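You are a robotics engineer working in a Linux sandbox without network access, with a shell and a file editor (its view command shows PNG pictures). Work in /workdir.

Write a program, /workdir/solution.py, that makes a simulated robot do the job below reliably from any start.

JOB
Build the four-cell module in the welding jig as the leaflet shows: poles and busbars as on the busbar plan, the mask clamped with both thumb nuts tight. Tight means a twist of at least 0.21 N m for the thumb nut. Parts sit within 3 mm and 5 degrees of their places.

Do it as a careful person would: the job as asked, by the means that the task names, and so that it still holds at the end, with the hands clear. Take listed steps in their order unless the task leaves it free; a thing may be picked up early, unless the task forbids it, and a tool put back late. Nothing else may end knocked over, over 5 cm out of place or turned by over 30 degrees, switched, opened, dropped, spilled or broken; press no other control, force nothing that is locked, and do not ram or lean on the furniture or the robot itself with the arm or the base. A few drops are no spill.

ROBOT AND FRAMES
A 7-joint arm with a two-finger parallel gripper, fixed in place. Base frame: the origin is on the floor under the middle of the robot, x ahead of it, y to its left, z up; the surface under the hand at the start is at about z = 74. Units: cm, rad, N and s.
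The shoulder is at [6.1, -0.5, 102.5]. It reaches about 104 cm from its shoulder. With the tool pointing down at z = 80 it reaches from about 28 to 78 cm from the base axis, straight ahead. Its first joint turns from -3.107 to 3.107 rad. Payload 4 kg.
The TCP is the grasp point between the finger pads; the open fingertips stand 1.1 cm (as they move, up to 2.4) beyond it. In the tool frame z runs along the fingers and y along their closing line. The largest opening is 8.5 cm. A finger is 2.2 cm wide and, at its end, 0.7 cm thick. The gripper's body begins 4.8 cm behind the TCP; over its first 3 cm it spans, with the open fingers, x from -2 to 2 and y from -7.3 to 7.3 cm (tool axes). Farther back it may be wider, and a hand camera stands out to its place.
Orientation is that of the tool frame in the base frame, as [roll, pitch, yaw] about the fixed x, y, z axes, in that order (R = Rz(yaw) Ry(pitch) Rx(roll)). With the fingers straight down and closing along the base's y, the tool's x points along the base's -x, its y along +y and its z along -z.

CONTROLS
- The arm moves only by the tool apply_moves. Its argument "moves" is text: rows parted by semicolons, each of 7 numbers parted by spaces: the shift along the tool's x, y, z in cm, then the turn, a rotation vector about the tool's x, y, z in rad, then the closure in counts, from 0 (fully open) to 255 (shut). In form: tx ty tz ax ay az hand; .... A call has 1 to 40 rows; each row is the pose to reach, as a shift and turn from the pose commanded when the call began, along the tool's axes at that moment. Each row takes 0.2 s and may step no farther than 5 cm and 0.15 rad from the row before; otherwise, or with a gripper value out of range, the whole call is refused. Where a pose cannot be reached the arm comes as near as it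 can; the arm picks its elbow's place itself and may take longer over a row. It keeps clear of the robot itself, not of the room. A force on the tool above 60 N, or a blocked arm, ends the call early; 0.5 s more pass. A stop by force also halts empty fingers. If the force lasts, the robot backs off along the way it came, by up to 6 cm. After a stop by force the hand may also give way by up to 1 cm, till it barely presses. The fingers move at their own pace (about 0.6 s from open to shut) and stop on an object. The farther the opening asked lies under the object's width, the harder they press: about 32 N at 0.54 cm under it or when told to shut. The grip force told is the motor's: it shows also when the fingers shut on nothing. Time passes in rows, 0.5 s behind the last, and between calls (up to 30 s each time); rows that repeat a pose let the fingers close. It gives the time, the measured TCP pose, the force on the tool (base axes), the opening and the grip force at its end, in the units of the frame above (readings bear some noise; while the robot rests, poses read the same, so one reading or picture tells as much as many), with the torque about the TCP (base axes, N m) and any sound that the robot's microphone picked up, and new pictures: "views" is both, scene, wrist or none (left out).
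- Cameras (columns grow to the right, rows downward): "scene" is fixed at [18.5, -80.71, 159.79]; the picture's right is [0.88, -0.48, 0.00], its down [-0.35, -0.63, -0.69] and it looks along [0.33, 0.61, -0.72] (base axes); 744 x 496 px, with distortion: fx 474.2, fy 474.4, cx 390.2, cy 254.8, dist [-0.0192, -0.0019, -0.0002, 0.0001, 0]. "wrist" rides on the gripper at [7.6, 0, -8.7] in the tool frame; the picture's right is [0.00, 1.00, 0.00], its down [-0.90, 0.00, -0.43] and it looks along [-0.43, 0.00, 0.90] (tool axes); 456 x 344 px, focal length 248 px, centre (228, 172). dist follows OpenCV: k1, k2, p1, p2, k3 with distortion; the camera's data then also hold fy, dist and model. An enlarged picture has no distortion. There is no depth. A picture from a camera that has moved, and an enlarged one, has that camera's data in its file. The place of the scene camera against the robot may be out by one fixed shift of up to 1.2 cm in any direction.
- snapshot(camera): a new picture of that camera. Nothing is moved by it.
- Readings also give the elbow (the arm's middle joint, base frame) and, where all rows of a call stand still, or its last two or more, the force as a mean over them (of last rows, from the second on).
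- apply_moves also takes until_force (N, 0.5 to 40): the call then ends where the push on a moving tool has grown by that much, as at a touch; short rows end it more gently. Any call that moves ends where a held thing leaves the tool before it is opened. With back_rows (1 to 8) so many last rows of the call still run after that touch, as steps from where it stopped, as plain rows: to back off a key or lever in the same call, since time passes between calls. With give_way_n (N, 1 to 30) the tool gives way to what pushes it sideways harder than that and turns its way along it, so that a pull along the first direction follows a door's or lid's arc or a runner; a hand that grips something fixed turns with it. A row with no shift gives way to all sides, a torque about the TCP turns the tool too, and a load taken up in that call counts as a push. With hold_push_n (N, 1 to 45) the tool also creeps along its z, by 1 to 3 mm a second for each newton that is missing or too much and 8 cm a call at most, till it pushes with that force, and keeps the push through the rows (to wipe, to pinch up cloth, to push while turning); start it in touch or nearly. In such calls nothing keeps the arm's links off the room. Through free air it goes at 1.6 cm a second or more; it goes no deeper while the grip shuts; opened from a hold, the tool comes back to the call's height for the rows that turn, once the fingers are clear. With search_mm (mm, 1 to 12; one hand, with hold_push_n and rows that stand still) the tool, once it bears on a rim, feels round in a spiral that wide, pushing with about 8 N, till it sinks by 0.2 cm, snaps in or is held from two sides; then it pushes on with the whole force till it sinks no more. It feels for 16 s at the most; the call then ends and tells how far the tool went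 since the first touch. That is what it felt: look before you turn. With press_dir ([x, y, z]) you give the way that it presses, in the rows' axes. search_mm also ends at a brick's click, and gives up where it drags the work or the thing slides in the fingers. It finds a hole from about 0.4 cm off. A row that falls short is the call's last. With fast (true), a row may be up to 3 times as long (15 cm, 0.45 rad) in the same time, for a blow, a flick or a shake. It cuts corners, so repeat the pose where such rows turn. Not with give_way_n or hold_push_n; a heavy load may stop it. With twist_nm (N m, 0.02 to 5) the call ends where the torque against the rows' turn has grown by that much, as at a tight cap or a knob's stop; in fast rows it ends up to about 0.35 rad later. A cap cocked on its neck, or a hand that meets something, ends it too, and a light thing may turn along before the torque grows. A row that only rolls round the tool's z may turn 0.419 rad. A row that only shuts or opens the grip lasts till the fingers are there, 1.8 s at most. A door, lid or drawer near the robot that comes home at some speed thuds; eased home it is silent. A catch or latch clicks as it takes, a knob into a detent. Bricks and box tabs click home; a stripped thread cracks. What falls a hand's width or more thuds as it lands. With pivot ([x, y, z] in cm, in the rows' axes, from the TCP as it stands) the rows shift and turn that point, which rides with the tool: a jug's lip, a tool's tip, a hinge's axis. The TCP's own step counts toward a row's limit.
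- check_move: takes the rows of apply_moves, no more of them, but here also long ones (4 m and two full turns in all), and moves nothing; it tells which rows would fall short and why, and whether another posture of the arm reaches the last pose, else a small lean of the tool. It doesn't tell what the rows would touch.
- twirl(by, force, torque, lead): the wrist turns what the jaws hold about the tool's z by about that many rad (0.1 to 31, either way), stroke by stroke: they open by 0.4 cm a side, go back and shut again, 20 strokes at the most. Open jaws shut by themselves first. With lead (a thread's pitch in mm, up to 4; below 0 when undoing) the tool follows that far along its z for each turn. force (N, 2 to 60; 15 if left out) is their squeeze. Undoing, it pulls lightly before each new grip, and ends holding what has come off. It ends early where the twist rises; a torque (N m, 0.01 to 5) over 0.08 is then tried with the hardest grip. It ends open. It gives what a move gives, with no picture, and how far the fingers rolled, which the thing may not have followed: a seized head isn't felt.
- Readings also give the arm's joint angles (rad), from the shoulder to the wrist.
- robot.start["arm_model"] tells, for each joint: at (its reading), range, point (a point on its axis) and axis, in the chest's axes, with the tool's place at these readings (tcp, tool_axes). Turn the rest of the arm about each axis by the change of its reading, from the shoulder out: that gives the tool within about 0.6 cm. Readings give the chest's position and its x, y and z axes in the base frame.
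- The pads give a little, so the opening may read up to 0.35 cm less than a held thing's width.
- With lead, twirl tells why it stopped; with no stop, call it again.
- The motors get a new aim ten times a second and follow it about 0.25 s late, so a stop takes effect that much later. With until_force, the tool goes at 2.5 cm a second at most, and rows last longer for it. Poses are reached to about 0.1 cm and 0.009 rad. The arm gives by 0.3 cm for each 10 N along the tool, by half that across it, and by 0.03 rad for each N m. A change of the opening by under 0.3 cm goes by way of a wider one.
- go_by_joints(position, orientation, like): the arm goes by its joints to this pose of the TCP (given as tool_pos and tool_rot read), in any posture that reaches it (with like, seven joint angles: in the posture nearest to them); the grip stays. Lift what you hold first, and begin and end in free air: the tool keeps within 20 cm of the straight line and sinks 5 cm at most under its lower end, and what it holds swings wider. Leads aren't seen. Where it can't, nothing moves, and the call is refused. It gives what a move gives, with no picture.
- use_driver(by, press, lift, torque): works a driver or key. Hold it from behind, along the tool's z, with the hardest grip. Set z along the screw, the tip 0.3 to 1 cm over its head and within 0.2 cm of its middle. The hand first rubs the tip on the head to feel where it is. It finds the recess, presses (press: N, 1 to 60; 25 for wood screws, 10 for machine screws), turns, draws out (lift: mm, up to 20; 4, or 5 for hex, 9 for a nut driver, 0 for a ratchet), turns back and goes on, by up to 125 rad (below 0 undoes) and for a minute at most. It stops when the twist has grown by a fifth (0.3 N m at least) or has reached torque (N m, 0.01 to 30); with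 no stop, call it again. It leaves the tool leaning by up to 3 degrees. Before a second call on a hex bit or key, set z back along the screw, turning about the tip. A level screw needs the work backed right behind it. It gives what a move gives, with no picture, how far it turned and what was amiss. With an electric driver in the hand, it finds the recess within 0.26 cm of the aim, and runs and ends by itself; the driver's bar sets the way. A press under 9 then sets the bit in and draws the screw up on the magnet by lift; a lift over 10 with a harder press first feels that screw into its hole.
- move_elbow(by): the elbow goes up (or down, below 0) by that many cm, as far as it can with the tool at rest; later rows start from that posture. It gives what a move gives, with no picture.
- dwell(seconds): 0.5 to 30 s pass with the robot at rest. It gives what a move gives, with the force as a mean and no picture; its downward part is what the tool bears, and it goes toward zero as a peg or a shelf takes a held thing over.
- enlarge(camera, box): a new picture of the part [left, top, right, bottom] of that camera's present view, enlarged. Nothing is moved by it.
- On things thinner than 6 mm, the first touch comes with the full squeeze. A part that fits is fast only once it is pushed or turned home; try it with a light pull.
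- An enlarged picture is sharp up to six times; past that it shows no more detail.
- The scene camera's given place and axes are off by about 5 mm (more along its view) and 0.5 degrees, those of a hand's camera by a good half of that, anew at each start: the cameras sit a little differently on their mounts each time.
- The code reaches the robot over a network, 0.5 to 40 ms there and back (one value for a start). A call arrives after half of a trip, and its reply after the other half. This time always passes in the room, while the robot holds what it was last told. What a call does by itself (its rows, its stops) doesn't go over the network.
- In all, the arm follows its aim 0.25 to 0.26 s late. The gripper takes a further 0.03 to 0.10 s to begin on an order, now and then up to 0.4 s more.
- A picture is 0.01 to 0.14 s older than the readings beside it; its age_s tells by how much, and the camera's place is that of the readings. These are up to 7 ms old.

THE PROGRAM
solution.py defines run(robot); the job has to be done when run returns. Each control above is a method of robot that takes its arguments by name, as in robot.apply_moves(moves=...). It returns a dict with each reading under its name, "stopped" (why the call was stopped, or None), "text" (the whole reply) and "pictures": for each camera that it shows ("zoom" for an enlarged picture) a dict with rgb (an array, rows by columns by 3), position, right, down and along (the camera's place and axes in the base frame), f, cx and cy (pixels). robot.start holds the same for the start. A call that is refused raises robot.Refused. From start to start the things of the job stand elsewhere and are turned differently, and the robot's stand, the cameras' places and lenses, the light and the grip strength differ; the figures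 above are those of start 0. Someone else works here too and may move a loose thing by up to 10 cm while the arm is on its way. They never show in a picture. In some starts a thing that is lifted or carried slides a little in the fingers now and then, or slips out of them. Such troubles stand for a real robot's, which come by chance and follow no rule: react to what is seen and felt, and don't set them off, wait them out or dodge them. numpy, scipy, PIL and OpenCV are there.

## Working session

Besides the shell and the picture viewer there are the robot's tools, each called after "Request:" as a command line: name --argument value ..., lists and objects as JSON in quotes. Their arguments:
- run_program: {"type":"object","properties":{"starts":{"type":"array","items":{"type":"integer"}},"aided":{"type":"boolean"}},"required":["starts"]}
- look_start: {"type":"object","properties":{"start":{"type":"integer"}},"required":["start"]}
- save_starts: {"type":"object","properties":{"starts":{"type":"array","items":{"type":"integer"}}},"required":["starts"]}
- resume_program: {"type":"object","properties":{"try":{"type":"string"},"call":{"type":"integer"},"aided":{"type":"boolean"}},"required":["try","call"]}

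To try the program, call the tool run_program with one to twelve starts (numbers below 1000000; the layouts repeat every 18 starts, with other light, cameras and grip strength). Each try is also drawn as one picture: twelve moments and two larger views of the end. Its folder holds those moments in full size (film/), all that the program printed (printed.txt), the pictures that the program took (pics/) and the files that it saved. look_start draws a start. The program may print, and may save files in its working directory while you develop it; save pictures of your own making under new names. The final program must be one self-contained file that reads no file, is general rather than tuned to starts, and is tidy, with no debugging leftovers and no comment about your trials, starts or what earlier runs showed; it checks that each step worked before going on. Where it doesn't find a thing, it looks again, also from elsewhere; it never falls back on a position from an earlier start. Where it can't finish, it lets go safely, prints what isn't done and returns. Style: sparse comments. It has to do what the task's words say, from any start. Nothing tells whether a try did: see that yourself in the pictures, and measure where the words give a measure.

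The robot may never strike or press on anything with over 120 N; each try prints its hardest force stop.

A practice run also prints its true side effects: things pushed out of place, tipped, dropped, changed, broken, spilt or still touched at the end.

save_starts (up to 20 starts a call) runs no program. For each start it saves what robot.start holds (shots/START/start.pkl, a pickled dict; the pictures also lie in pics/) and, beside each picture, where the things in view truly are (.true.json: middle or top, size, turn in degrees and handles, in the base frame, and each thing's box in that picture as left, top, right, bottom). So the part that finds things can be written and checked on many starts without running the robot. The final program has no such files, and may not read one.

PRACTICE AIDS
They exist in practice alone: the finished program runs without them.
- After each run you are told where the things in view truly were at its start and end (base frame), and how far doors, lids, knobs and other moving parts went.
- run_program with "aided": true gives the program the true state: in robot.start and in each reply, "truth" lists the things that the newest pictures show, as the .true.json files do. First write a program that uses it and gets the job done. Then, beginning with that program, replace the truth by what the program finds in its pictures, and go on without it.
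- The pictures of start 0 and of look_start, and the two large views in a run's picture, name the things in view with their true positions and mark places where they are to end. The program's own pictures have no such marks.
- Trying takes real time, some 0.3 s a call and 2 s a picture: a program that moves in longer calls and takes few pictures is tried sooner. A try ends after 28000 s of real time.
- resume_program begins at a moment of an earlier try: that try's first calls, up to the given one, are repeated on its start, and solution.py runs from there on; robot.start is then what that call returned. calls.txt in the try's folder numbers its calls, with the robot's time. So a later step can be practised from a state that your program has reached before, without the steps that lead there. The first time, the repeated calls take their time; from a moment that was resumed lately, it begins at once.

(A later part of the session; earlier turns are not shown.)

```bash
cd /workdir/dev; cat j_job.py; cat /tmp/x_drop.py
```

```text
# ---------------------------------------------------------------- the job

# Heights above its seat at which a part enters something narrow.
GATES = {PLATE: (WALL_TOP,), SEPARATOR: (WALL_TOP,), CELL: (STACK_TOP, 9.8, WALL_TOP), COVER: (1.0, 0.4),
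         LINK: (0.6,), RED_BAR: (0.6,), BLACK_BAR: (0.6,), MASK: (2.1, 0.45), NUT: (0.5,)}
NUDGES = [(0, 0), (0, 0), (0, 1), (0, -1), (1, 0), (-1, 0), (0, 2), (0, -2)]
QUARTER = rot(PI / 2 * EZ)
MASK_SEAT = BOSS_TOP + 0.15
PITCH, THREAD_START = 0.125, 0.95
SNUG, TIGHT = 0.07, 0.32
PATIENCE = 16

# The module in the order of the leaflet, in the jig's frame: x to the back, y to the left.
STEPS = (
    [(PLATE, pose([0, y, 0], QUARTER)) for y in PLATE_SEATS]
    + [(SEPARATOR, pose([0, y, 0], QUARTER)) for y in SLOT_SEATS]
    + [(CELL, pose([0, y, 0], QUARTER.T if k % 2 else QUARTER)) for k, y in enumerate(CELL_SEATS)]
    + [(COVER, pose([0, 0, STACK_TOP], QUARTER))]
    + [(LINK, pose([x * POLE_ROW, y, BOSS_TOP], QUARTER)) for x, y in zip((1, -1, 1), SLOT_SEATS)]
    + [(shape, pose([-POLE_ROW, y, BOSS_TOP], QUARTER)) for shape, y in ((RED_BAR, 5.92), (BLACK_BAR, -5.92))]
    + [(MASK, pose([0, 0, MASK_SEAT], QUARTER))]
    + [(NUT, pose([0, y, MASK_SEAT + 1.9])) for y in POST_SEATS]
)


class Builder(Handler):
    """Fits the parts one after the other."""

    mask_down = clamped = False

    def seats(self, shape, seat):
        """The poses that count as the seat."""
        seat = self.bench.jig.T @ seat
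        if shape is NUT:
            return [seat @ pose(rotation=rot(angle * EZ)) for angle in np.arange(0, 2 * PI, PI / 6)]
        return [seat] if shape is CELL else [seat, seat @ HALF_TURN]

    def sits(self, body, seats):
        apart = body.middle - apply(seats[0], body.shape.middle)
        if body.shape is NUT:
            return np.linalg.norm(apart[:2]) < 0.3 and -0.4 < apart[2] < THREAD_START + 0.25 and body.T[2, 2] > 0.98
        leeway = [0.28, 0.28, 0.45 if body.shape in BUSBARS else 0.28]
        return np.linalg.norm(apart / leeway) < 1 and min(gap(body.T, seat)[1] for seat in seats) < 0.07

    def choose(self, shape, seats):
        """The part of this shape to be fitted next: one that is in the way, or else the handiest."""
        bench = self.bench
        if not any(body.shape is shape for body in bench.loose):
            self.hunt(shape)
        bodies = [body for body in bench.loose if body.shape is shape]
        bodies.sort(key=lambda body: np.linalg.norm(body.middle - self.arm.shoulder) - 50 * body.T[2, 2]
                    - 200 * (clearance(shape, body.T, [bench.jig] + bench.mounted)[0] < 1))
        if not bodies:
            raise Trouble("no %s is in sight" % shape.name)
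        for body in bodies:
            if self.grippable(body, seats):
                return body
        faint = shape in SMALL and bodies[0].score < 0.5
        if faint or not (self.setbacks and self.make_way(bodies[0], seats)) and self.setbacks % 3 == 2:
            bench.forget(bodies[0])
            raise Trouble("what seemed a %s cannot be gripped" % shape.name)
        return bodies[0]

    def make_way(self, body, seats):
        """Moves aside a part that keeps the fingers from the body, if there is one."""
        loose = self.bench.loose
        for other in [other for other in loose if other is not body and clearance(body.shape, body.T, [other], 9)[0] < 9]:
            loose.remove(other)
            hinders = self.grippable(body, seats)
            loose.append(other)
            if hinders and self.grippable(other, []):
                self.set_down(self.take(other, [])[0])
                return True
        return False

    def fetch(self, shape, seats):
        """Ends with such a part in the grip that it is fitted in; returns its seat."""
        body = self.choose(shape, seats)
        for _ in range(5):
            goal, final = self.take(body, seats)
            if final:
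                return goal
            self.set_down(goal)
            body = self.bench.loose[-1]
        raise Trouble("the %s could not be set upright" % shape.name, body.middle)

    def height(self, seat):
        return (self.arm.measured() @ self.held.T)[2, 3] - seat[2, 3]

    def line_up(self, goal):
        """Brings the held part to a pose close by, checking in pictures."""
        corners = np.array([self.held.shape.low, self.held.shape.high * [1, 1, 0]])
        T = goal @ inv(self.held.T)
        for _ in range(2):
            self.go([T], 0.8)
            view = self.measure_hold()
            if np.abs(apply(view.tool @ self.held.T, corners) - apply(goal, corners))[:, :2].max() < 0.09:
                break
            T = goal @ inv(self.held.T) @ blend(np.eye(4), inv(view.tool) @ self.arm.aim, 0.4)
        else:
            self.go([T], 0.8)

    def gates(self, seat):
        in_rack = self.held.shape is SEPARATOR and np.linalg.norm((seat - self.bench.jig.T)[:3, 3]) > 10
        return (RIB_TOP,) if in_rack else GATES[self.held.shape]

    def hover(self, seat):
        """Carries the part to just above its seat."""
        held = self.held
        self.travel(shifted(seat, (self.gates(seat)[0] + 3.5) * EZ) @ inv(held.T), low=True)
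        self.measure_hold(True)
        T = seat @ inv(held.T)
        if not self.arm.allows(T) or self.room(T[None], held.width)[0] < -0.35 or lean(T) > 0.1 and held.shape is NUT:
            raise Trouble("the %s sits askew in the fingers" % held.shape.name)

    def lower(self, seat, firmness):
        """Lowers the part, slowly where it is narrow, till something bears it."""
        for gate in self.gates(seat) + (0,):
            for level, speed, force in ((gate + 0.35, 0.5, 9), (gate - 0.45, 0.12, 5)):
                drop = self.height(seat) - level
                if drop > 0.2 and not self.go([shifted(self.arm.aim, -drop * EZ)], speed, until_force=force * firmness):
                    return

    def give_way(self):
        """Moves with a push from the side, if there is one."""
        push = self.arm.rest() * [1, 1, 0]
        if np.linalg.norm(push) < 1.2:
            return False
        give = 0.015 + 0.0003 * np.sum(self.held.T[:3, 3] ** 2)
        self.go([shifted(self.arm.aim, 0.3 * EZ + unit(push) * min(give * np.linalg.norm(push), 0.2))], 0.3)
        return True

    def insert(self, seat):
        shape, gates = self.held.shape, self.gates(seat)
        level, stops = gates[0] + 0.4, []
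        for attempt, nudge in enumerate(NUDGES):
            self.line_up(shifted(seat, np.r_[0.12 * np.array(nudge), level]))
            for _ in range(4):
                self.lower(seat, 1 + 0.15 * attempt)
                if self.height(seat) > 0.15:
                    self.measure_hold()
                level = self.height(seat) + 0.5
                if level < 0.7:
                    return
                if not self.give_way():
                    # Twice at one height past the last narrow place is the seat: the part has slid in the fingers.
                    stops.append(self.arm.aim[2, 3])
                    past = level < min(gates[-1], 2.9) or shape in BUSBARS and level < 0.85
                    if past and np.ptp(stops[-2:]) < 0.15 < len(stops) - 1:
                        return
                    break
            self.go([shifted(self.arm.aim, (level - self.height(seat)) * EZ)], 0.5)
        self.go([shifted(self.arm.aim, (gates[0] + 1 - level) * EZ)], 0.6)
        raise Trouble("the %s does not go in" % shape.name, seat[:3, 3])

    def put_aside(self):
        """A separator, which would fall over on the table, goes back into the slot that it came from."""
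        slot, self.held.source = self.held.source, None
        if self.held.shape is not SEPARATOR or slot is None or slot[2, 2] < 0.99:
            return super().put_aside()
        self.hover(slot)
        self.insert(slot)
        self.bench.loose.append(self.let_go())
        self.bench.loose[-1].T = slot

    def feel_stud(self, seat):
        """Makes sure that the stud is in the held nut, which then cannot be moved sideways."""
        arm = self.arm
        for _ in range(2):
            T = shifted(arm.aim, 0.08 * EZ)
            free = self.go([T, shifted(T, 0.4 * T[:3, 1])], 0.08, until_force=3.5)
            self.go([T], 0.2)
            if not free:
                self.held.T = self.held.anchor = inv(T) @ seat
                return
            if arm.send([T] * 3, hold_push_n=6, search_mm=6):
                break
        self.go([shifted(arm.aim, 1.5 * EZ)], 0.4)
        raise Trouble("the thumb nut does not find its stud")

    def best_fit(self, body, views, favour):
        """The body as the views show it, at its seat or near it; a pose that counts as seated is favoured so much."""
        scene = self.bench.scene(body)
        tries = [Body(body.shape, T) for T in [body.seat] + [shifted(body.T, rise * EZ) for rise in (0, 0.35, 0.7)]]
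        fit(tries[:1], views, scene, (0.25, 0.15, 0.1), np.array([0.1, 0.1, 0.02, 0.01, 0.01, 0.02]))
        for other in tries[1:]:
            fit([other], views, scene, (0.4, 0.2, 0.1), np.array([0.3, 0.3, 0.3, 0.1, 0.1, 0.1]))
        return max(tries, key=lambda other: other.score + favour * self.sits(other, [body.seat]))

    def inspect(self, body):
        """Checks from two sides that the body sits in its seat, and that others of its kind are still in theirs."""
        bench, arm, shape = self.bench, self.arm, body.shape
        top = apply(body.seat, (shape.high[2] - 1) * EZ)
        arm.rest()
        near = np.linalg.norm(arm.aim[:3, 3] - top) < 9 and lean(arm.aim) < 1
        views = [self.picture(top, min(shape.radius, 9) + 0.6)] if near else []
        middle, spin = np.r_[bench.jig.T[:2, 3], top[2]], np.clip(arm.present_spin(), -2.2, 2.2)
        stations = [(spin - np.copysign(2.2, spin), (0, 0)), (spin, (0, 0))][:2 - len(views)]
        views += self.look_round((middle + top) / 2, 23, stations, [(middle, 9.5)])
        seen = self.best_fit(body, views, 0.1)
        if seen.score < max(0.52 - 0.06 * self.setbacks, 0.3):
            raise Trouble("the %s is not seen in its seat" % shape.name, top)
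        if not self.sits(seen, [body.seat]):
            body.T = seen.T
            raise Trouble("the %s is not down in its seat" % shape.name, top if self.setbacks else None)
        if shape is CELL and redness(seen.T @ HALF_TURN, views) > redness(seen.T, views) + 0.15:
            body.T = seen.T @ HALF_TURN
            raise Trouble("the cell's poles are the wrong way round")
        kin = [other for other in bench.mounted if other.shape is shape or {other.shape, shape} <= set(BUSBARS)]
        bench.mount(body)
        for other in kin:
            seen = self.best_fit(other, views, 0.15)
            if seen.evidence > 10 and (seen.score < 0.35 or not self.sits(seen, [other.seat])):
                bench.mounted.remove(other)
                bench.loose.append(other)
                raise Trouble("a fitted %s has left its seat" % other.shape.name, other.middle)

    def reach_for(self, nut):
        """Puts the open fingers round a nut that is on its stud."""
        arm = self.arm
        position = nut.middle - NUT.middle + fitting_grips(NUT)[0].T[:3, 3]
        T = pose(position, axes(-EZ, arm.aim[:3, 1]))
        if gap(arm.aim, T)[0] < 0.25 and arm.width > 3.5:
            return
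        arm.set_opening(4.4)
        if np.linalg.norm((arm.aim[:3, 3] - position)[:2]) > 0.6:
            self.go([backed(arm.aim, 3)], 0.8)
            T = arm.with_spin(position, -EZ, 0)
            self.travel(backed(T, 3))
        if not self.go([T], 0.5, until_force=8) and gap(arm.aim, T)[0] > 0.4:
            self.go([backed(arm.aim, 3)], 1.0)
            raise Trouble("the fingers met something beside the thumb nut", nut.middle)

    def nut_gap(self, nut, seat):
        """Measures how far the nut between the open fingers stands above the mask."""
        self.arm.rest()
        view = self.picture(nut.middle, 2.8)
        tries = [Body(NUT, pose([*seat[:2, 3], nut.middle[2] - NUT.middle[2] - drop])) for drop in (0, 0.3, 0.6, -0.3)]
        for body in tries:
            fit([body], [view], self.bench.scene(nut), (0.3, 0.15, 0.1), np.array([0.03, 0.03, 0.5, 0.02, 0.02, 1e-3]))
        best = max(tries, key=lambda body: body.score)
        if best.score < 0.45 or not self.sits(best, [seat]):
            self.go([backed(self.arm.aim, 4)], 0.8)
            raise Trouble("the thumb nut is not seen on its stud", nut.middle)
        nut.T, nut.score = pose([*seat[:2, 3], best.T[2, 3]]), best.score
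        return nut.T[2, 3] - seat[2, 3]

    def run_down(self, nut, seat):
        """Screws the nut down till it is just short of the mask, which one nut alone would tip."""
        height = start = self.nut_gap(nut, seat)
        for count in range(7):
            if height < 0.34:
                return
            if count >= 2 and height > start - 0.15:
                break
            self.reach_for(nut)
            turn, snug = self.arm.twirl(min((height - 0.22) / PITCH * 2 * PI, 15.7), SNUG, PITCH)
            nut.T[2, 3] -= turn / (2 * PI) * PITCH / 2
            height = self.nut_gap(nut, seat)
            if snug and height < 0.5:
                return
            if snug:
                self.arm.twirl(-3, TIGHT, PITCH)
        self.go([backed(self.arm.aim, 4)], 0.8)
        nut.caught = height < THREAD_START - 0.25
        raise Trouble("the thumb nut does not run down its stud", nut.middle)

    def tighten(self, torque):
        """Turns the nut between the fingers till the torque is met, a little less where they slip; returns how far."""
        total = 0
        for share in (1, 0.92, 0.85, 0.8):
            turn, met = self.arm.twirl(15.7, share * torque, PITCH)
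            total += turn
            if met:
                return total
        self.go([backed(self.arm.aim, 4)], 0.8)
        raise Trouble("a thumb nut does not get tight")

    def clamp(self):
        """Brings the mask down level, then tightens the nuts by turns, as each one eases the other."""
        nuts = self.bench.mounted[-2:]
        if not self.mask_down:
            self.reach_for(nuts[1])
            self.tighten(SNUG)
            self.arm.twirl(-4, TIGHT, PITCH)
            self.mask_down = True
        turns = []
        for nut in nuts * 3:
            nut.T[2, 3] = nut.seat[2, 3] + 0.1 * (len(turns) < 2)
            self.reach_for(nut)
            turns.append(self.tighten(TIGHT))
            if len(turns) > 2 and max(turns[-2:]) < 1.5:
                break
        self.clamped = True
        self.go([backed(self.arm.aim, 3)], 0.8)

    def pending(self):
        """The numbers of the steps that are still to be done."""
        return sorted(set(range(len(STEPS))) - {body.step for body in self.bench.mounted})

    def do_step(self, step):
        bench, (shape, seat) = self.bench, STEPS[step]
        seats = self.seats(shape, seat)
        there = [body for body in bench.loose if body.shape is shape and self.sits(body, seats)]
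        if there and getattr(there[0], "caught", True):
            body = there[0]
            seat = min(seats, key=lambda seat: gap(seat, body.T)[1])
            if shape is NUT:
                self.reach_for(body)
        else:
            seat = self.fetch(shape, seats)
            self.hover(seat)
            goal = shifted(seat, THREAD_START * EZ * (shape is NUT))
            self.insert(goal)
            if shape is NUT:
                self.feel_stud(goal)
            body = self.let_go(0 if shape is NUT else 4)
            bench.loose.append(body)
        body.step, body.seat = step, seat
        if shape is NUT:
            self.run_down(body, seat)
            bench.mount(body)
        else:
            self.inspect(body)

    def recover(self, trouble):
        if self.held is not None:
            self.put_aside()
        if trouble.place is not None:
            self.look_again(trouble.place)
            if self.bench.lacking(STOCK) and self.setbacks == 1:
                self.search_table()

    def build(self):
        surveyed, trouble = False, None
        while not self.clamped and self.setbacks < PATIENCE:
            try:
                if trouble is not None:
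                    self.recover(trouble)
                if not surveyed:
                    self.take_stock()
                    surveyed = True
                elif self.pending():
                    self.do_step(self.pending()[0])
                else:
                    self.clamp()
                self.setbacks, self.leads, trouble = 0, None, None
            except Trouble as setback:
                print("Setback: %s." % setback)
                self.setbacks, trouble = self.setbacks + 1, setback

    def withdraw(self):
        """Puts down whatever is held and takes the hand clear."""
        for _ in range(3):
            try:
                if self.held is not None:
                    self.put_aside()
                up = self.way_up(self.arm.aim, self.arm.width) or [self.arm.aim]
                self.go(up + [backed(up[-1], 5)] * self.arm.reaches(backed(up[-1], 5)))
                return
            except Trouble as setback:
                print("Setback: %s." % setback)


def run(robot):
    builder = Builder(robot)
    builder.build()
    builder.withdraw()
    if builder.clamped:
        print("The module is built and both thumb nuts are tight.")
    else:
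        left = collections.Counter(STEPS[step][0].name for step in builder.pending())
        print("Not done:", ", ".join(["fitting %d x %s" % (count, name) for name, count in left.items()]
                                     + ["tightening the thumb nuts"]))

# practice only: lets go of a part on its way to the jig, to rehearse the recovery
_D = dict(count=0, armed=False, rng=None)
_hov = Builder.hover
def _h(m, seat):
    if m.held.shape is SEPARATOR and m.gates(seat)[0] > 3:
        if _D["rng"] is None:
            _D["rng"] = np.random.default_rng(int(abs(View.fix[0, 3]) * 1e6)); _D["first"] = _D["rng"].integers(1, 4)
        _D["count"] += 1
        _D["armed"] = _D["count"] in (_D["first"], 4, 5)
    try: return _hov(m, seat)
    finally: _D["armed"] = False
Builder.hover = _h
_snd = Arm.send
def _s(a, poses, grips=None, **o):
    if _D["armed"] and len(poses) > 6:
        _D["armed"] = False
        far = [np.linalg.norm((P - poses[-1])[:2, 3]) for P in poses]
        k = min(int(np.argmax(np.array(far) < _D["rng"].uniform(2, 22))), len(poses) - 3)
        k = max(k - 1, 1)
        LOG("FORCED DROP", poses[k][:3, 3])
        _snd(a, poses[:k + 3], [a.grip] * k + [closure(min(a.width + 1.5, 8.5))] * 3)
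        return _snd(a, [a.aim] * 3, [255] * 3)
    return _snd(a, poses, grips, **o)
Arm.send = _s
del STEPS[5:]
PATIENCE = 7
def _c(m): m.clamped = True
Builder.clamp = _c
```

```bash
cd /workdir/dev; sed -n 40,72p h_plan.py; cat e_find.py
```

```text
@functools.cache
def turning_grips(shape):
    """Grips from all sides, for a part that has to be set down anew before it can be fitted."""
    size = shape.high - shape.low
    if shape is NUT:
        holds = [(heading(angle), size[0], NUT_HEAD) for angle in np.arange(0, PI, PI / 12)]
        holds.append((EZ, size[2], 0.84 * EZ))
    elif shape in BUSBARS:
        holds = [(EX, size[0], 0.1 * EZ), (EY, size[1], 0.45 * EZ), (EZ, size[2], 0.55 * EZ)]
        holds += [(EY, size[1], np.array([x, 0, 0.1])) for x in (0.6, -0.6)]
    elif shape in (COVER, MASK):
        holds = [(EY, size[1], np.array([x, 0, shape.blocks[0, 2]])) for x in (0, 3, -3, 6, -6)]
    else:
        holds = [(axis, axis @ size, height * EZ) for axis in (EX, EY) for height in (8.6, 7.0, 5.5, 3.5)]
    if shape is SEPARATOR:
        holds += [(EX, size[0], np.array([0, y, z])) for y in (2.2, -2.2) for z in np.linspace(0.9, 8.9, 5)]
        holds += [(axis, axis @ size, 1.2 * EZ) for axis in (EX, EY)]
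    grips = []
    for (closing, width, centre), side, beyond in itertools.product(holds, (1, -1), (1.2, 0.7, 0.2, -0.1, -0.5)):
        for angle in np.arange(0, 2 * PI - 0.01, PI / 16):
            approach = rot(angle * closing) @ (EX if closing[2] else -EZ)
            if beyond > -0.2 or np.abs(approach).max() < 0.9 and shape.radius > 5:
                grips.append(make_grip(centre + beyond * approach, approach, side * closing, width))
    if shape in BUSBARS:
        for y, slant, side in itertools.product((0, 0.5, -0.5, 0.9, -0.9), np.arange(-5, 6) * PI / 16, (1, -1)):
            tip = np.array([0, y, 0.27 + 1.1 * abs(np.sin(slant))])
            if y * np.sign(slant) > 1.1 * abs(np.sin(slant)) - 0.75:
                grips.append(make_grip(tip, np.sin(slant) * EY - np.cos(slant) * EZ, side * EX, 0.89))
    return [grip for grip in grips if between_pads(shape, inv(grip.T), grip.width, 0.25)[0]
            and not (edge_on(shape, grip.width) and lowest(shape, inv(grip.T)) < -2)]


@functools.cache


# ---------------------------------------------------------------- finding things

TABLE_COLOUR = np.array([81.5, 118, 100])
GOOD_FIT = 0.42
HALF_TURN = pose(rotation=rot(PI * EZ))
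UPRIGHT, ON_FACE, ON_EDGE, INVERTED, LEANING = (rot(PI * v) for v in (0 * EZ, EY / 2, EX / 2, EX, -EY / 3))
ROLLED = [UPRIGHT, rot(0.85 * EX), ON_EDGE, INVERTED]
ASKEW = [rot(angle * axis) for axis in (EX, EY) for angle in (0.3, 0.6, 0.95, 1.28)]
END_OVER_END = pose(STACK_TOP * EZ, INVERTED)
ONE_HOLE_ON = [pose(3.08 * EX), pose(-3.08 * EX)]

# The other poses in which a shape shows nearly the same outline.
TWINS = {JIG: [HALF_TURN], PLATE: [END_OVER_END], CELL: [HALF_TURN, END_OVER_END, END_OVER_END @ HALF_TURN],
         COVER: ONE_HOLE_ON, MASK: ONE_HOLE_ON + [pose(3.2 * EZ, INVERTED)],
         **{shape: [pose(0.15 * EZ, INVERTED)] for shape in BUSBARS}}

# How to look for a shape: the colour at its middle, the ways it may rest, the heights above the table that it
# may rest at, and the steps of the search in place and in yaw.
Look = collections.namedtuple("Look", "colour rests levels step yaw_step")
LOOKS = {
    JIG: Look(None, [UPRIGHT], (0,), 2, 0.15),
    RACK: Look(METAL, [UPRIGHT], (0,), 2, 0.1),
    TRAY: Look(METAL, [UPRIGHT], (0,), 2, 0.1),
    LEAFLET: Look(None, [LEANING], (-3.6,), 1.6, 0.08),
    PLAN: Look(None, [LEANING], (-3.6,), 1.6, 0.1),
    CELL: Look(BLUE, [UPRIGHT, ON_FACE, ON_EDGE], (0, 1), 1, 0.26),
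    PLATE: Look(BLACK, [UPRIGHT, ON_FACE, ON_EDGE], (0, 1), 1, 0.26),
    SEPARATOR: Look(CREAM, [UPRIGHT, ON_FACE, ON_EDGE], (0, 0.8), 1, 0.2),
    COVER: Look(ORANGE, [UPRIGHT], (0.4, 1.8), 1, 0.1),
    MASK: Look(METAL, [UPRIGHT, INVERTED], (0.6,), 1, 0.07),
    NUT: Look(BRASS, ROLLED, (0, 0.8), 0.7, 0.5),
    LINK: Look(EDGY, ROLLED, (0, 0.8, 1.8), 0.5, 0.26),
    RED_BAR: Look(COPPER, ROLLED, (0, 0.8, 1.8), 0.5, 0.26),
    BLACK_BAR: Look(COPPER, ROLLED, (0, 0.8, 1.8), 0.5, 0.26),
}


def balance(views):
    """Takes the green of the table as the reference for all colours."""
    pixels = np.vstack([view.rgb[::4, ::4].reshape(-1, 3) for view in views]).astype(float)
    red, green, blue = pixels.T
    table = (green > 1.2 * red) & (green > 1.05 * blue) & (green > 40)
    if table.sum() < 500:
        raise Trouble("the table is not in sight")
    View.gain = TABLE_COLOUR / np.median(pixels[table], axis=0)


def ramp(value, zero, one):
    return np.clip((value - zero) / (one - zero), 0, 1)


def colour_maps(view):
    """For each colour how well each pixel matches it; the layer OPEN tells where the hand is not in the way."""
    if "colours" not in view.cache:
        rgb = (cv2.GaussianBlur(view.rgb, (0, 0), 0.5) * View.gain).astype(np.float32)
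        light = rgb.max(2)
        warm, cool = (np.log((rgb[..., k] + 8) / (rgb[..., 1] + 8)) for k in (0, 2))
        grey = ramp(np.abs(warm), 0.16, 0.08)
        glare = ramp(view.rgb[..., 0].astype(np.float32), 205, 235)
        maps = [None] * (OPEN + 1)
        maps[GREEN] = ramp(warm, -0.15, -0.25) * ramp(cool, 0.06, -0.02)
        maps[BLUE] = ramp(cool, 0.08, 0.2) * ramp(warm, -0.15, -0.3)
        maps[RED] = ramp(warm, 0.22, 0.4) * ramp(cool / np.maximum(warm, 0.1), -0.6, -0.35)
        maps[BLACK] = ramp(light, 100, 55) * ramp(warm, -0.27, -0.16) * ramp(warm, 0.45, 0.25) * ramp(cool, 0.2, 0.1)
        maps[CREAM] = grey * ramp(cool, -0.025, -0.055) * ramp(cool, -0.26, -0.18) * ramp(light, 40, 65)
        maps[CREAM] = np.maximum(maps[CREAM], 0.7 * grey * ramp(np.abs(cool), 0.12, 0.06) * ramp(light, 160, 190))
        maps[ORANGE] = ramp(warm, 0.25, 0.4) * ramp(cool, -0.15, -0.3)
        maps[METAL] = grey * ramp(np.abs(cool), 0.12, 0.06) * ramp(light, 45, 80)
        maps[BRASS] = ramp(cool, -0.2, -0.36) * ramp(warm, -0.25, -0.1) * ramp(warm / np.minimum(cool, -0.1), -0.75, -0.5)
        maps[BRASS] = np.maximum(maps[BRASS], 0.5 * glare * ramp(warm, 0.2, 0.1))
        maps[COPPER] = np.maximum(ramp(warm, 0.08, 0.2) * ramp(cool, -0.03, -0.12), 0.8 * glare * ramp(cool, 0.08, 0.02))
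        maps[WHITE] = grey * ramp(np.abs(cool + 0.03), 0.16, 0.1) * ramp(light, 90, 130)
        maps[HOLE] = ramp(light / cv2.dilate(light, np.ones((7, 7), np.uint8)), 0.85, 0.6)
        maps[DARK] = ramp(light, 150, 90) * ramp(np.abs(warm), 0.3, 0.2)
        maps[SHINY] = ramp(warm, 0.18, 0.1) * ramp(np.abs(cool + 0.06), 0.2, 0.13) * (1 - 0.3 * maps[GREEN])
        steps = cv2.morphologyEx(view.smooth(), cv2.MORPH_GRADIENT, np.ones((7, 7), np.uint8))
        maps[EDGY] = ramp(steps.max(2), 10, 30)
        grid = np.stack(np.meshgrid(*(np.arange(2, n, 4.0) for n in view.size)), -1)
        far = view.eye + 30 * view.rays(grid.reshape(-1, 2))
        free = ~blocked(far, view.eye, hand_shape(view.opening), view.tool, 0.1).reshape(grid.shape[:2])
        maps[OPEN] = cv2.resize(free.astype(np.float32), tuple(view.size), interpolation=cv2.INTER_NEAREST)
        view.cache["colours"] = np.round(255 * np.stack(maps)).astype(np.uint8).reshape(len(maps), -1)
    return view.cache["colours"]


def edge_maps(view, blur):
    """The picture's edges as doubled-angle vectors, spread by so many pixels."""
    if "edges" not in view.cache:
        dx, dy = (cv2.Sobel(view.smooth(), cv2.CV_32F, k, 1 - k, scale=1 / 8) for k in (1, 0))
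        doubled = np.sum(dx * dx - dy * dy, 2) + 2j * np.sum(dx * dy, 2)
        strength = np.sqrt(np.abs(doubled)).astype(np.float32)
        angle = np.angle(doubled) / 2
        grid = np.stack(np.meshgrid(*(np.arange(n) for n in view.size)), -1)
        step = np.stack([np.cos(angle), np.sin(angle)], -1)
        crest = (strength >= sample(strength, grid + step)) & (strength > sample(strength, grid - step))
        view.cache["edges"] = (crest * ramp(strength, 1.5, 6) * np.exp(2j * angle)).astype(np.complex64)
    if blur not in view.cache:
        pair = view.cache["edges"].view(np.float32).reshape(view.size[1], view.size[0], 2)
        view.cache[blur] = (cv2.GaussianBlur(pair, (0, 0), blur) * (2.5 * blur)).view(np.complex64).ravel()
    return view.cache[blur]


def look_up(view, local):
    """Flat pixel indices of points in the camera's frame, and how far each can be seen."""
    scale = np.float32(view.f) / np.maximum(local[..., 2], 1)
    u, v = (np.floor(local[..., k] * scale + np.float32(view.centre[k] + 0.5)).astype(np.int32) for k in (0, 1))
    inside = (u >= 0) & (u < view.size[0]) & (v >= 0) & (v < view.size[1]) & (local[..., 2] > 3)
    index = (v * view.size[0] + u) * inside
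    if "depth" in view.cache:
        inside &= local[..., 2] < view.cache["depth"][index] + 1
    return index, inside & (colour_maps(view)[OPEN][index] > 0)


def without(view, bodies):
    """A copy of the view in which the pixels that these bodies account for do not count."""
    rest, maps = copy.copy(view), colour_maps(view).copy()
    for body in bodies:
        pixels, depth = view.project(apply(body.T, body.shape.corners + 0.1 * np.sign(body.shape.corners - body.shape.middle)))
        if depth.min() > 3:
            cv2.fillConvexPoly(maps[OPEN].reshape(view.size[::-1]), cv2.convexHull(np.round(pixels).astype(np.int32)), 0)
    rest.cache = {**view.cache, "colours": maps}
    return rest


def crossings(body, start, way):
    """Where lines from these starts, along these ways, enter and leave each of the body's blocks."""
    blocks, way = body.shape.blocks, (way @ body.T[:3, :3] + 1e-9)[..., None, :]
    start = apply(inv(body.T), start)[..., None, :] - blocks[:, :3]
    a, b = (-blocks[:, 3:6] - start) / way, (blocks[:, 3:6] - start) / way
    return np.minimum(a, b).max(2), np.maximum(a, b).min(2)


def unexplained(view, bodies):
    """A copy of the view without the edges of these bodies, in which nothing behind them is looked up."""
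    rest, grid = copy.copy(view), np.stack(np.meshgrid(*(np.arange(1, n, 3.0) for n in view.size)), -1)
    rays, depth, kept = view.rays(grid.reshape(-1, 2)), 1e3, np.ones(view.size[::-1], np.uint8)
    for body in bodies:
        enter, leave = crossings(body, view.eye, rays / (rays @ view.pose[:3, 2:3]))
        depth = np.minimum(depth, np.where((0 < enter) & (enter < leave), enter, 1e3).min(1))
        edges = Edges(body, view, bodies, 0.1)
        for k in range(edges.count):
            half = 0.5 * body.shape.step / edges.scale[k] * edges.normal[k, ::-1] * [1, -1]
            cv2.line(kept, *np.round(edges.pixels[k] + [half, -half]).astype(int).tolist(), 0, 3)
    edge_maps(view, 1.0)
    depth = cv2.resize(depth.reshape(grid.shape[:2]), tuple(view.size), interpolation=cv2.INTER_NEAREST)
    rest.cache = {"colours": colour_maps(view), "edges": view.cache["edges"] * kept, "depth": depth.ravel()}
    return rest


def votes(points, views, colour, screens=()):
    """The share of views in which each point shows that colour."""
    total, count = 0, 0.5
    for view in views:
        index, seen = look_up(view, apply(inv(view.pose), points))
        for body in screens:
            seen[seen] = ~blocked(points[seen], view.eye, body.shape, body.T, 0.0)
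        total, count = total + seen * (colour_maps(view)[colour][index] / 255), count + seen
    return total / count


def overhang(T, view):
    """How black it is just beyond the foot of an end plate at this pose: a groove may pass for its lower edge."""
    face = np.copysign(PLATE.high[0], apply(inv(T), view.eye)[0])
    return votes(apply(T, [[face, y, -1.3] for y in range(-2, 3)]), [view], BLACK).mean()


def redness(T, views):
    """How red the top of a cell at this pose is beside its positive pole."""
    spots = CELL.spots[(CELL.spots[:, 6] == RED) & (CELL.spots[:, 5] > 0)]
    return votes(apply(T, spots[:, :3]), views, RED).mean()


def thinned(rows, count):
    return rows[np.random.default_rng(0).permutation(len(rows))[:count]].astype(np.float32)


def rate(shape, poses, views, spread, count=60):
    """How well the shape, at each of many poses, explains the colours and the edges in the views."""
    spots = thinned(shape.spots, count)
    rows = thinned(shape.rows[(shape.rows[:, 13] >= 0.5) & (shape.rows[:, 14] == 0)], count)
    corners = rows[:, :3] - 0.3 * rows[:, 12:13] * (rows[:, 6:9] + rows[:, 9:12])
    colours = spots[:, 6].astype(int)
    sums = np.zeros((4, len(poses)))
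    for view in views:
        local = (inv(view.pose) @ poses).astype(np.float32)
        middle = local[:, :3, :3] @ shape.middle + local[:, :3, 3]
        near = np.all(np.abs(middle[:, :2]) < middle[:, 2:] * view.size / 2 / view.f + shape.radius * 0.6, axis=1)
        if not near.any():
            continue
        R, t = local[near, :3, :3].transpose(0, 2, 1), local[near, None, :3, 3]
        eye = -np.einsum("nij,nj->ni", R, t[:, 0])
        distance = np.linalg.norm(middle[near], axis=1)[:, None].astype(np.float32)

        def facing(points, normals):
            return (eye @ normals.T - np.sum(points * normals, 1)) / distance

        index, seen = look_up(view, spots[:, :3] @ R + t)
        weight = seen * ramp(facing(spots[:, :3], spots[:, 3:6]), 0.05, 0.4)
        sums[0, near] += np.sum(weight * colour_maps(view)[colours, index], 1) / 255
        sums[1, near] += weight.sum(1)

        points, tangents = corners @ R + t, rows[:, 3:6] @ R
        index, seen = look_up(view, points)
        a, b = facing(corners, rows[:, 6:9]), facing(corners, rows[:, 9:12])
        crease = (np.minimum(a, b) > 0) & (np.sum(rows[:, 6:9] * rows[:, 9:12], 1) < 0.9)
        weight = seen * (np.maximum(a, b) > 0.1) * np.where(crease, np.float32(0.3), np.float32(1))
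        along = tangents[..., :2] * points[..., 2:] - points[..., :2] * tangents[..., 2:]
        along = along[..., 0] - 1j * along[..., 1]
        blur = float(np.clip(np.round(spread * view.f / np.median(distance)), 1, 9))
        match = -(edge_maps(view, blur)[index] * along ** 2).real / (np.abs(along) ** 2 + 1e-6)
        sums[2, near] += np.sum(weight * np.clip(match, 0, 1), 1)
        sums[3, near] += weight.sum(1)
    return sums[0] / (sums[1] + 0.1 * len(spots)), sums[2] / (sums[3] + 0.1 * len(rows))


def merit(shape, poses, views, spread, count=60):
    colour, edges = rate(shape, poses, views, spread, count)
    return colour * (0.15 + edges)


def placed(shape, middles, rotations):
    poses = np.tile(np.eye(4), (len(middles), 1, 1))
    poses[:, :3, :3] = rotations
    poses[:, :3, 3] = middles - poses[:, :3, :3] @ shape.middle
    return poses


def climb(shape, T, views, sizes, rounds=5):
    """Improves a pose by trying random changes of shrinking size."""
    random = np.random.default_rng(1)
    for shrink in 0.68 ** np.arange(rounds):
        change = random.normal(size=(90, 6)) * sizes * shrink
        change[0] = 0
        poses = placed(shape, apply(T, shape.middle) + change[:, :3],
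                       Rotation.from_rotvec(change[:, 3:]).as_matrix() @ T[:3, :3])
        scores = merit(shape, poses, views, 0.6 * sizes[0] * shrink ** 0.5, 110)
        best = np.argsort(-scores)[:6]
        T = placed(shape, apply(T, shape.middle) + change[best, :3].mean(0, keepdims=True),
                   rot(change[best, 3:].mean(0)) @ T[:3, :3])[0]
    return T, scores[best].mean()


def colour_share(body, views, scene):
    """How much of what should be seen of the body shows its colours."""
    spots = body.shape.spots
    total, count = 0.0, 0.5 + 0.02 * len(spots)
    for view in views:
        T = body.seen_from(view)
        points, normals = apply(T, spots[:, :3]), spots[:, 3:6] @ T[:3, :3].T
        weight = ramp(np.sum(unit(view.eye - points) * normals, 1), 0.05, 0.4)
        index, seen = look_up(view, apply(inv(view.pose), points))
        weight *= seen & in_sight(points, view, [other for other in scene if other is not body])
        total += weight @ colour_maps(view)[spots[:, 6].astype(int), index] / 255
        count += weight.sum()
    return total / count


def supports(point, scene):
    """The heights that a part could rest at below this point."""
    tops, bare = [], True
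    for base in (body for body in scene if body.shape in (JIG, RACK, TRAY)):
        inset = np.min((base.shape.blocks[0, 3:6] - np.abs(apply(inv(base.T), point) - base.shape.blocks[0, :3]))[:2])
        tops += [base.T[2, 3] + rise for rise in ((0, 1) if base.shape is TRAY else (0,)) if inset > -1]
        bare &= inset < 1
    return tops + [body.T[2, 3] for body in scene if body.shape is TABLE and bare]


def settle(body, views, scene, reaches=(0.5, 0.25, 0.12), slack=FREE):
    """Fits the body's edges, level if that does as well; its score then also reflects its colours."""
    shape, scene = body.shape, [other for other in scene if other is not body]
    fit([body], views, scene, reaches, slack)
    twins = [Body(shape, body.T @ twin) for twin in TWINS.get(shape, ())]
    twins = [twin for twin in twins if twin.T[2, 2] > (-0.3 if shape in BUSBARS else -0.9) or shape is MASK]
    if twins:
        for twin in [body] + twins:
            fit([twin], views, scene, reaches[-2:], slack)
        best = max([body] + twins, key=lambda twin: colour_share(twin, views, scene) + 0.02 * (twin is body)
                   + 0.6 * (twin.score - 0.4) * min(twin.evidence / (body.evidence + 3), 1.2))
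        if best is not body:
            body.T = best.T
            fit([body], views, scene, reaches[1:], slack)
    if shape is NUT:
        for centre in (0.84, 1.14):
            twin = Body(NUT, body.T @ pose(2 * centre * EZ, INVERTED))
            fit([twin], views, scene, reaches, FREE)
            if twin.score > body.score + 0.04:
                body.T, body.score = twin.T, twin.score
                break
    k = np.argmax(np.abs(body.T[2, :3]))
    tilt = aligning(body.T[:3, k] * np.sign(body.T[2, k]), EZ)
    if np.linalg.norm(tilt) < min(0.9 / shape.radius, 0.4):
        if (shape, k) == (SEPARATOR, 2):
            # In a slot it may lean, but its lower edge is level.
            tilt = body.T[:3, 0] * (body.T[:3, 0] @ tilt)
        level = Body(shape, turned(body.T, tilt, body.middle))
        drop = min([top - lowest(shape, level.T) for top in supports(body.middle, scene)] + [1], key=abs)
        sunk = shape is SEPARATOR and 0 < drop < 0.9
        borne = sunk or abs(drop) < 0.45 and shape in STOCK
        level.T[2, 3] += drop * (sunk or abs(drop) < 0.45)
        fit([level], views, scene, reaches[1:], RESTING if borne else LEVEL)
        if level.score > body.score - (0.25 if sunk else 0.07 if borne else 0.04):
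            body.T, body.score = level.T, level.score
    share = colour_share(body, views, scene)
    if shape in (RED_BAR, BLACK_BAR):
        rival = Body(BLACK_BAR if shape is RED_BAR else RED_BAR, body.T)
        share = max(share, 0.35) * (share >= colour_share(rival, views, scene))
    body.score *= share ** 0.5


def between_pads(shape, poses, opening, bite=0.1):
    """For each pose in the tool frame, whether the pads could hold the part there."""
    return clearance(shape, poses, [Body(PADS, pose(tip_reach(opening) * EZ))]) < -bite


def edge_on(shape, opening):
    """Whether the camera sees no more than the edge of a part that is between fingers so far apart."""
    return shape is SEPARATOR and opening < 1


def slid_poses(shape, T, view, square):
    """The likeliest poses, in the tool frame, of a part that may have slid or swung between the pads."""
    if edge_on(shape, view.opening):
        return [shifted(T, slide * EZ) for slide in (0.5, 1.0, 1.5, 2.0)]
    pads = (tip_reach(view.opening) - 1) * EZ
    rolls = (0,) if square else np.arange(-3, 4) * 0.08
    tilted = [turned(turned(T, roll * EX, pads), pitch * EY, pads) for pitch in np.arange(-12, 13) * 0.06 for roll in rolls]
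    shifts = np.array(list(itertools.product(np.arange(-7, 8) * 0.3, [0], np.arange(-3, 12) * 0.3)))
    poses = np.repeat(tilted, len(shifts), 0)
    poses[:, :3, 3] += np.tile(shifts, (len(tilted), 1))
    poses = poses[between_pads(shape, poses, view.opening)]
    poses = poses[np.argsort(-merit(shape, view.tool @ poses, [view], 0.2, 120))]
    best = list(poses[np.abs(poses[:, :3, :3] - T[:3, :3]).max((1, 2)) < 0.01][:3])
    for P in poses[:200]:
        if len(best) < 7 and all(np.dot(gap(P, other), (1, 4)) > 0.7 for other in best):
            best.append(P)
    return best


def levelled(T, height=None):
    """The nearest upright pose."""
    position = T[:3, 3] if height is None else [T[0, 3], T[1, 3], height]
    return pose(position, rot(aligning(T[:3, 2], EZ)) @ T[:3, :3])


def skyline(places, ground, bodies):
    """How high above the table the bodies stand at each place."""
    heights = np.zeros(len(places))
    for body in bodies:
        enter, leave = crossings(body, np.column_stack([places, np.full(len(places), ground)]), EZ)
        heights = np.maximum(heights, np.max(leave * (enter < leave), axis=1))
    return heights


def openness(shape, poses, views, bodies):
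    """Near zero for poses at which a small part would be hidden in all the views, else near one."""
    middles = poses[:, :3, :3] @ shape.middle + poses[:, :3, 3] + 0.3 * EZ
    share = np.mean([in_sight(middles, view, bodies) for view in views], axis=0) + 0.03
    return share / (share + 0.6 / len(views))


def seed_poses(shape, views, places, ground, obstacles, tumbled):
    """Likely poses of the shape, the likeliest first. One that has tumbled may lean, or lie on top of things."""
    look = LOOKS[shape]
    parts = [body for body in obstacles if body.shape in STOCK]
    ways = list(itertools.product(look.rests, look.levels))
    if tumbled:
        tops = skyline(places, ground, obstacles)
        sideways = [R @ ON_EDGE for R in ASKEW[4:] if shape in TALL]
        ways = list(itertools.product(ASKEW + sideways + [rot(2.7 * EY)] * (shape in BUSBARS), (0.4,)))
        ways += itertools.product(look.rests + ASKEW[::2], [np.where(tops > 1.1, tops, -10)])
    seeds = []
    for rest, level in ways:
        span = 0.7 if rest is LEANING else PI / 2 if abs(rest[2, 2]) > 0.99 else PI
        yaws = Rotation.from_rotvec(np.arange(-span, span - 0.01, look.yaw_step)[:, None] * EZ).as_matrix()
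        height = ground + level + np.abs(rest[2]) @ (shape.high - shape.low) / 2
        middles = np.column_stack([places, np.broadcast_to(height, len(places))])
        middles = middles[middles[:, 2] > ground - 3]
        dots = placed(DOT, middles, UPRIGHT)
        middles = middles[(clearance(DOT, dots, obstacles, 0) > -0.5) & (clearance(DOT, dots, parts, 1) > 0.2)]
        if look.colour is not None:
            around = [0.9 * heading(k * PI / 4) - 0.3 * EZ for k in range(8)] if shape in BUSBARS else [0]
            vote = [votes(middles + step, views, look.colour, parts) for step in around]
            vote = np.mean(vote, axis=0) if look.colour == EDGY else np.max(vote, axis=0)
            keep = np.argsort(-vote)[:4000 if look.colour in (METAL, EDGY) else 700]
            middles = middles[keep[vote[keep] > (0.1 if look.colour == BLUE else 0.3)]]
        seeds.append(placed(shape, np.repeat(middles, len(yaws), 0), np.tile(yaws @ rest, (len(middles), 1, 1))))
    seeds = np.concatenate(seeds)
    for count, keep in ((20, 10000), (70, 2500)):
        scores = np.concatenate([merit(shape, part, views, 0.6 * look.step, count)
                                 for part in np.array_split(seeds, len(seeds) // 5000 + 1)])
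        if shape in SMALL and count > 20:
            scores *= openness(shape, seeds, views, obstacles)
        seeds = seeds[np.argsort(-scores)[:keep]]
    return seeds[clearance(shape, seeds, obstacles, 0) > -0.5 - 0.5 * look.step]


def overlaps(body, others):
    thickness = np.min(body.shape.high - body.shape.low)
    return any(clearance(body.shape, body.T, [other])[0] < -min(0.5, thickness / 3 if other.shape is body.shape else 1)
               for other in others)


def misgiving(body, scene, doubts):
    """What speaks against a fit: that such a part was sought there in vain (`doubts`), or that it is unlikely."""
    cost = 0.12 * any(doubt.shape is body.shape and np.linalg.norm(doubt.middle - body.middle) < 1.5 for doubt in doubts)
    if body.shape in (LINK, SEPARATOR):
        # These are as pale as the fixtures: much of them has to show, and they may neither float nor sink in.
        cost += body.score / (1 + body.evidence / (35 if body.shape is LINK else 15))
        cost += 0.15 * max(abs(clearance(body.shape, body.T, scene, 1)[0]) - 0.1, 0)
    return cost


def seek(shape, count, views, places, ground, scene, good=GOOD_FIT, tumbled=False, doubts=()):
    """Up to so many bodies of this shape, with their middles near some of the places (x, y)."""
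    step, yaw_step = LOOKS[shape].step, LOOKS[shape].yaw_step
    obstacles = [body for body in scene if body.shape is not TABLE]
    decoys = [body for body in scene if body.shape in (COVER, MASK) and shape in SMALL and not tumbled]
    views = [without(view, decoys) for view in views] if decoys else views
    clues = [unexplained(view, obstacles) for view in views] if shape is SEPARATOR else views
    seeds = seed_poses(shape, clues, places, ground, obstacles, tumbled)
    tilt = 0.02 if step > 1 else 0.1 if tumbled else 0.07
    sizes = np.r_[0.6 * step, 0.6 * step, 0.3, tilt, tilt, 0.5 * yaw_step]
    found, tried = [], []
    while len(found) < count:
        climbed = []
        while len(seeds) and len(climbed) < (24 if shape is LINK else 10):
            T, score = climb(shape, seeds[0], clues, sizes)
            climbed.append((T, score * (openness(shape, T[None], views, obstacles)[0] if shape in SMALL else 1)))
            middles = seeds[:, :3, :3] @ shape.middle + seeds[:, :3, 3]
            alike = np.abs(np.einsum("nij,ij->nj", seeds[:, :3, :3], seeds[0, :3, :3]))[:, 2 * (shape is NUT):].min(1) > 0.85
            seeds = seeds[(np.linalg.norm(middles - middles[0], axis=1) > 2.2 * step) | ~alike]
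        for T, _ in sorted(climbed, key=lambda pair: -pair[1])[:5]:
            tried.append(Body(shape, T))
            settle(tried[-1], views, scene + found, (0.6 * step, 0.3 * step, 0.12))
            tried[-1].score -= misgiving(tried[-1], scene + found, doubts)
        tried = [body for body in tried if body.score > good and not overlaps(body, obstacles + found)]
        if not tried:
            return found and found + seek(shape, count - len(found), views, places, ground, scene + found, good,
                                          tumbled, doubts)
        found.append(max(tried, key=lambda body: body.score))
        tried.remove(found[-1])
        seeds = seeds[clearance(shape, seeds, found[-1:], 0) > -0.1]
    return found
```

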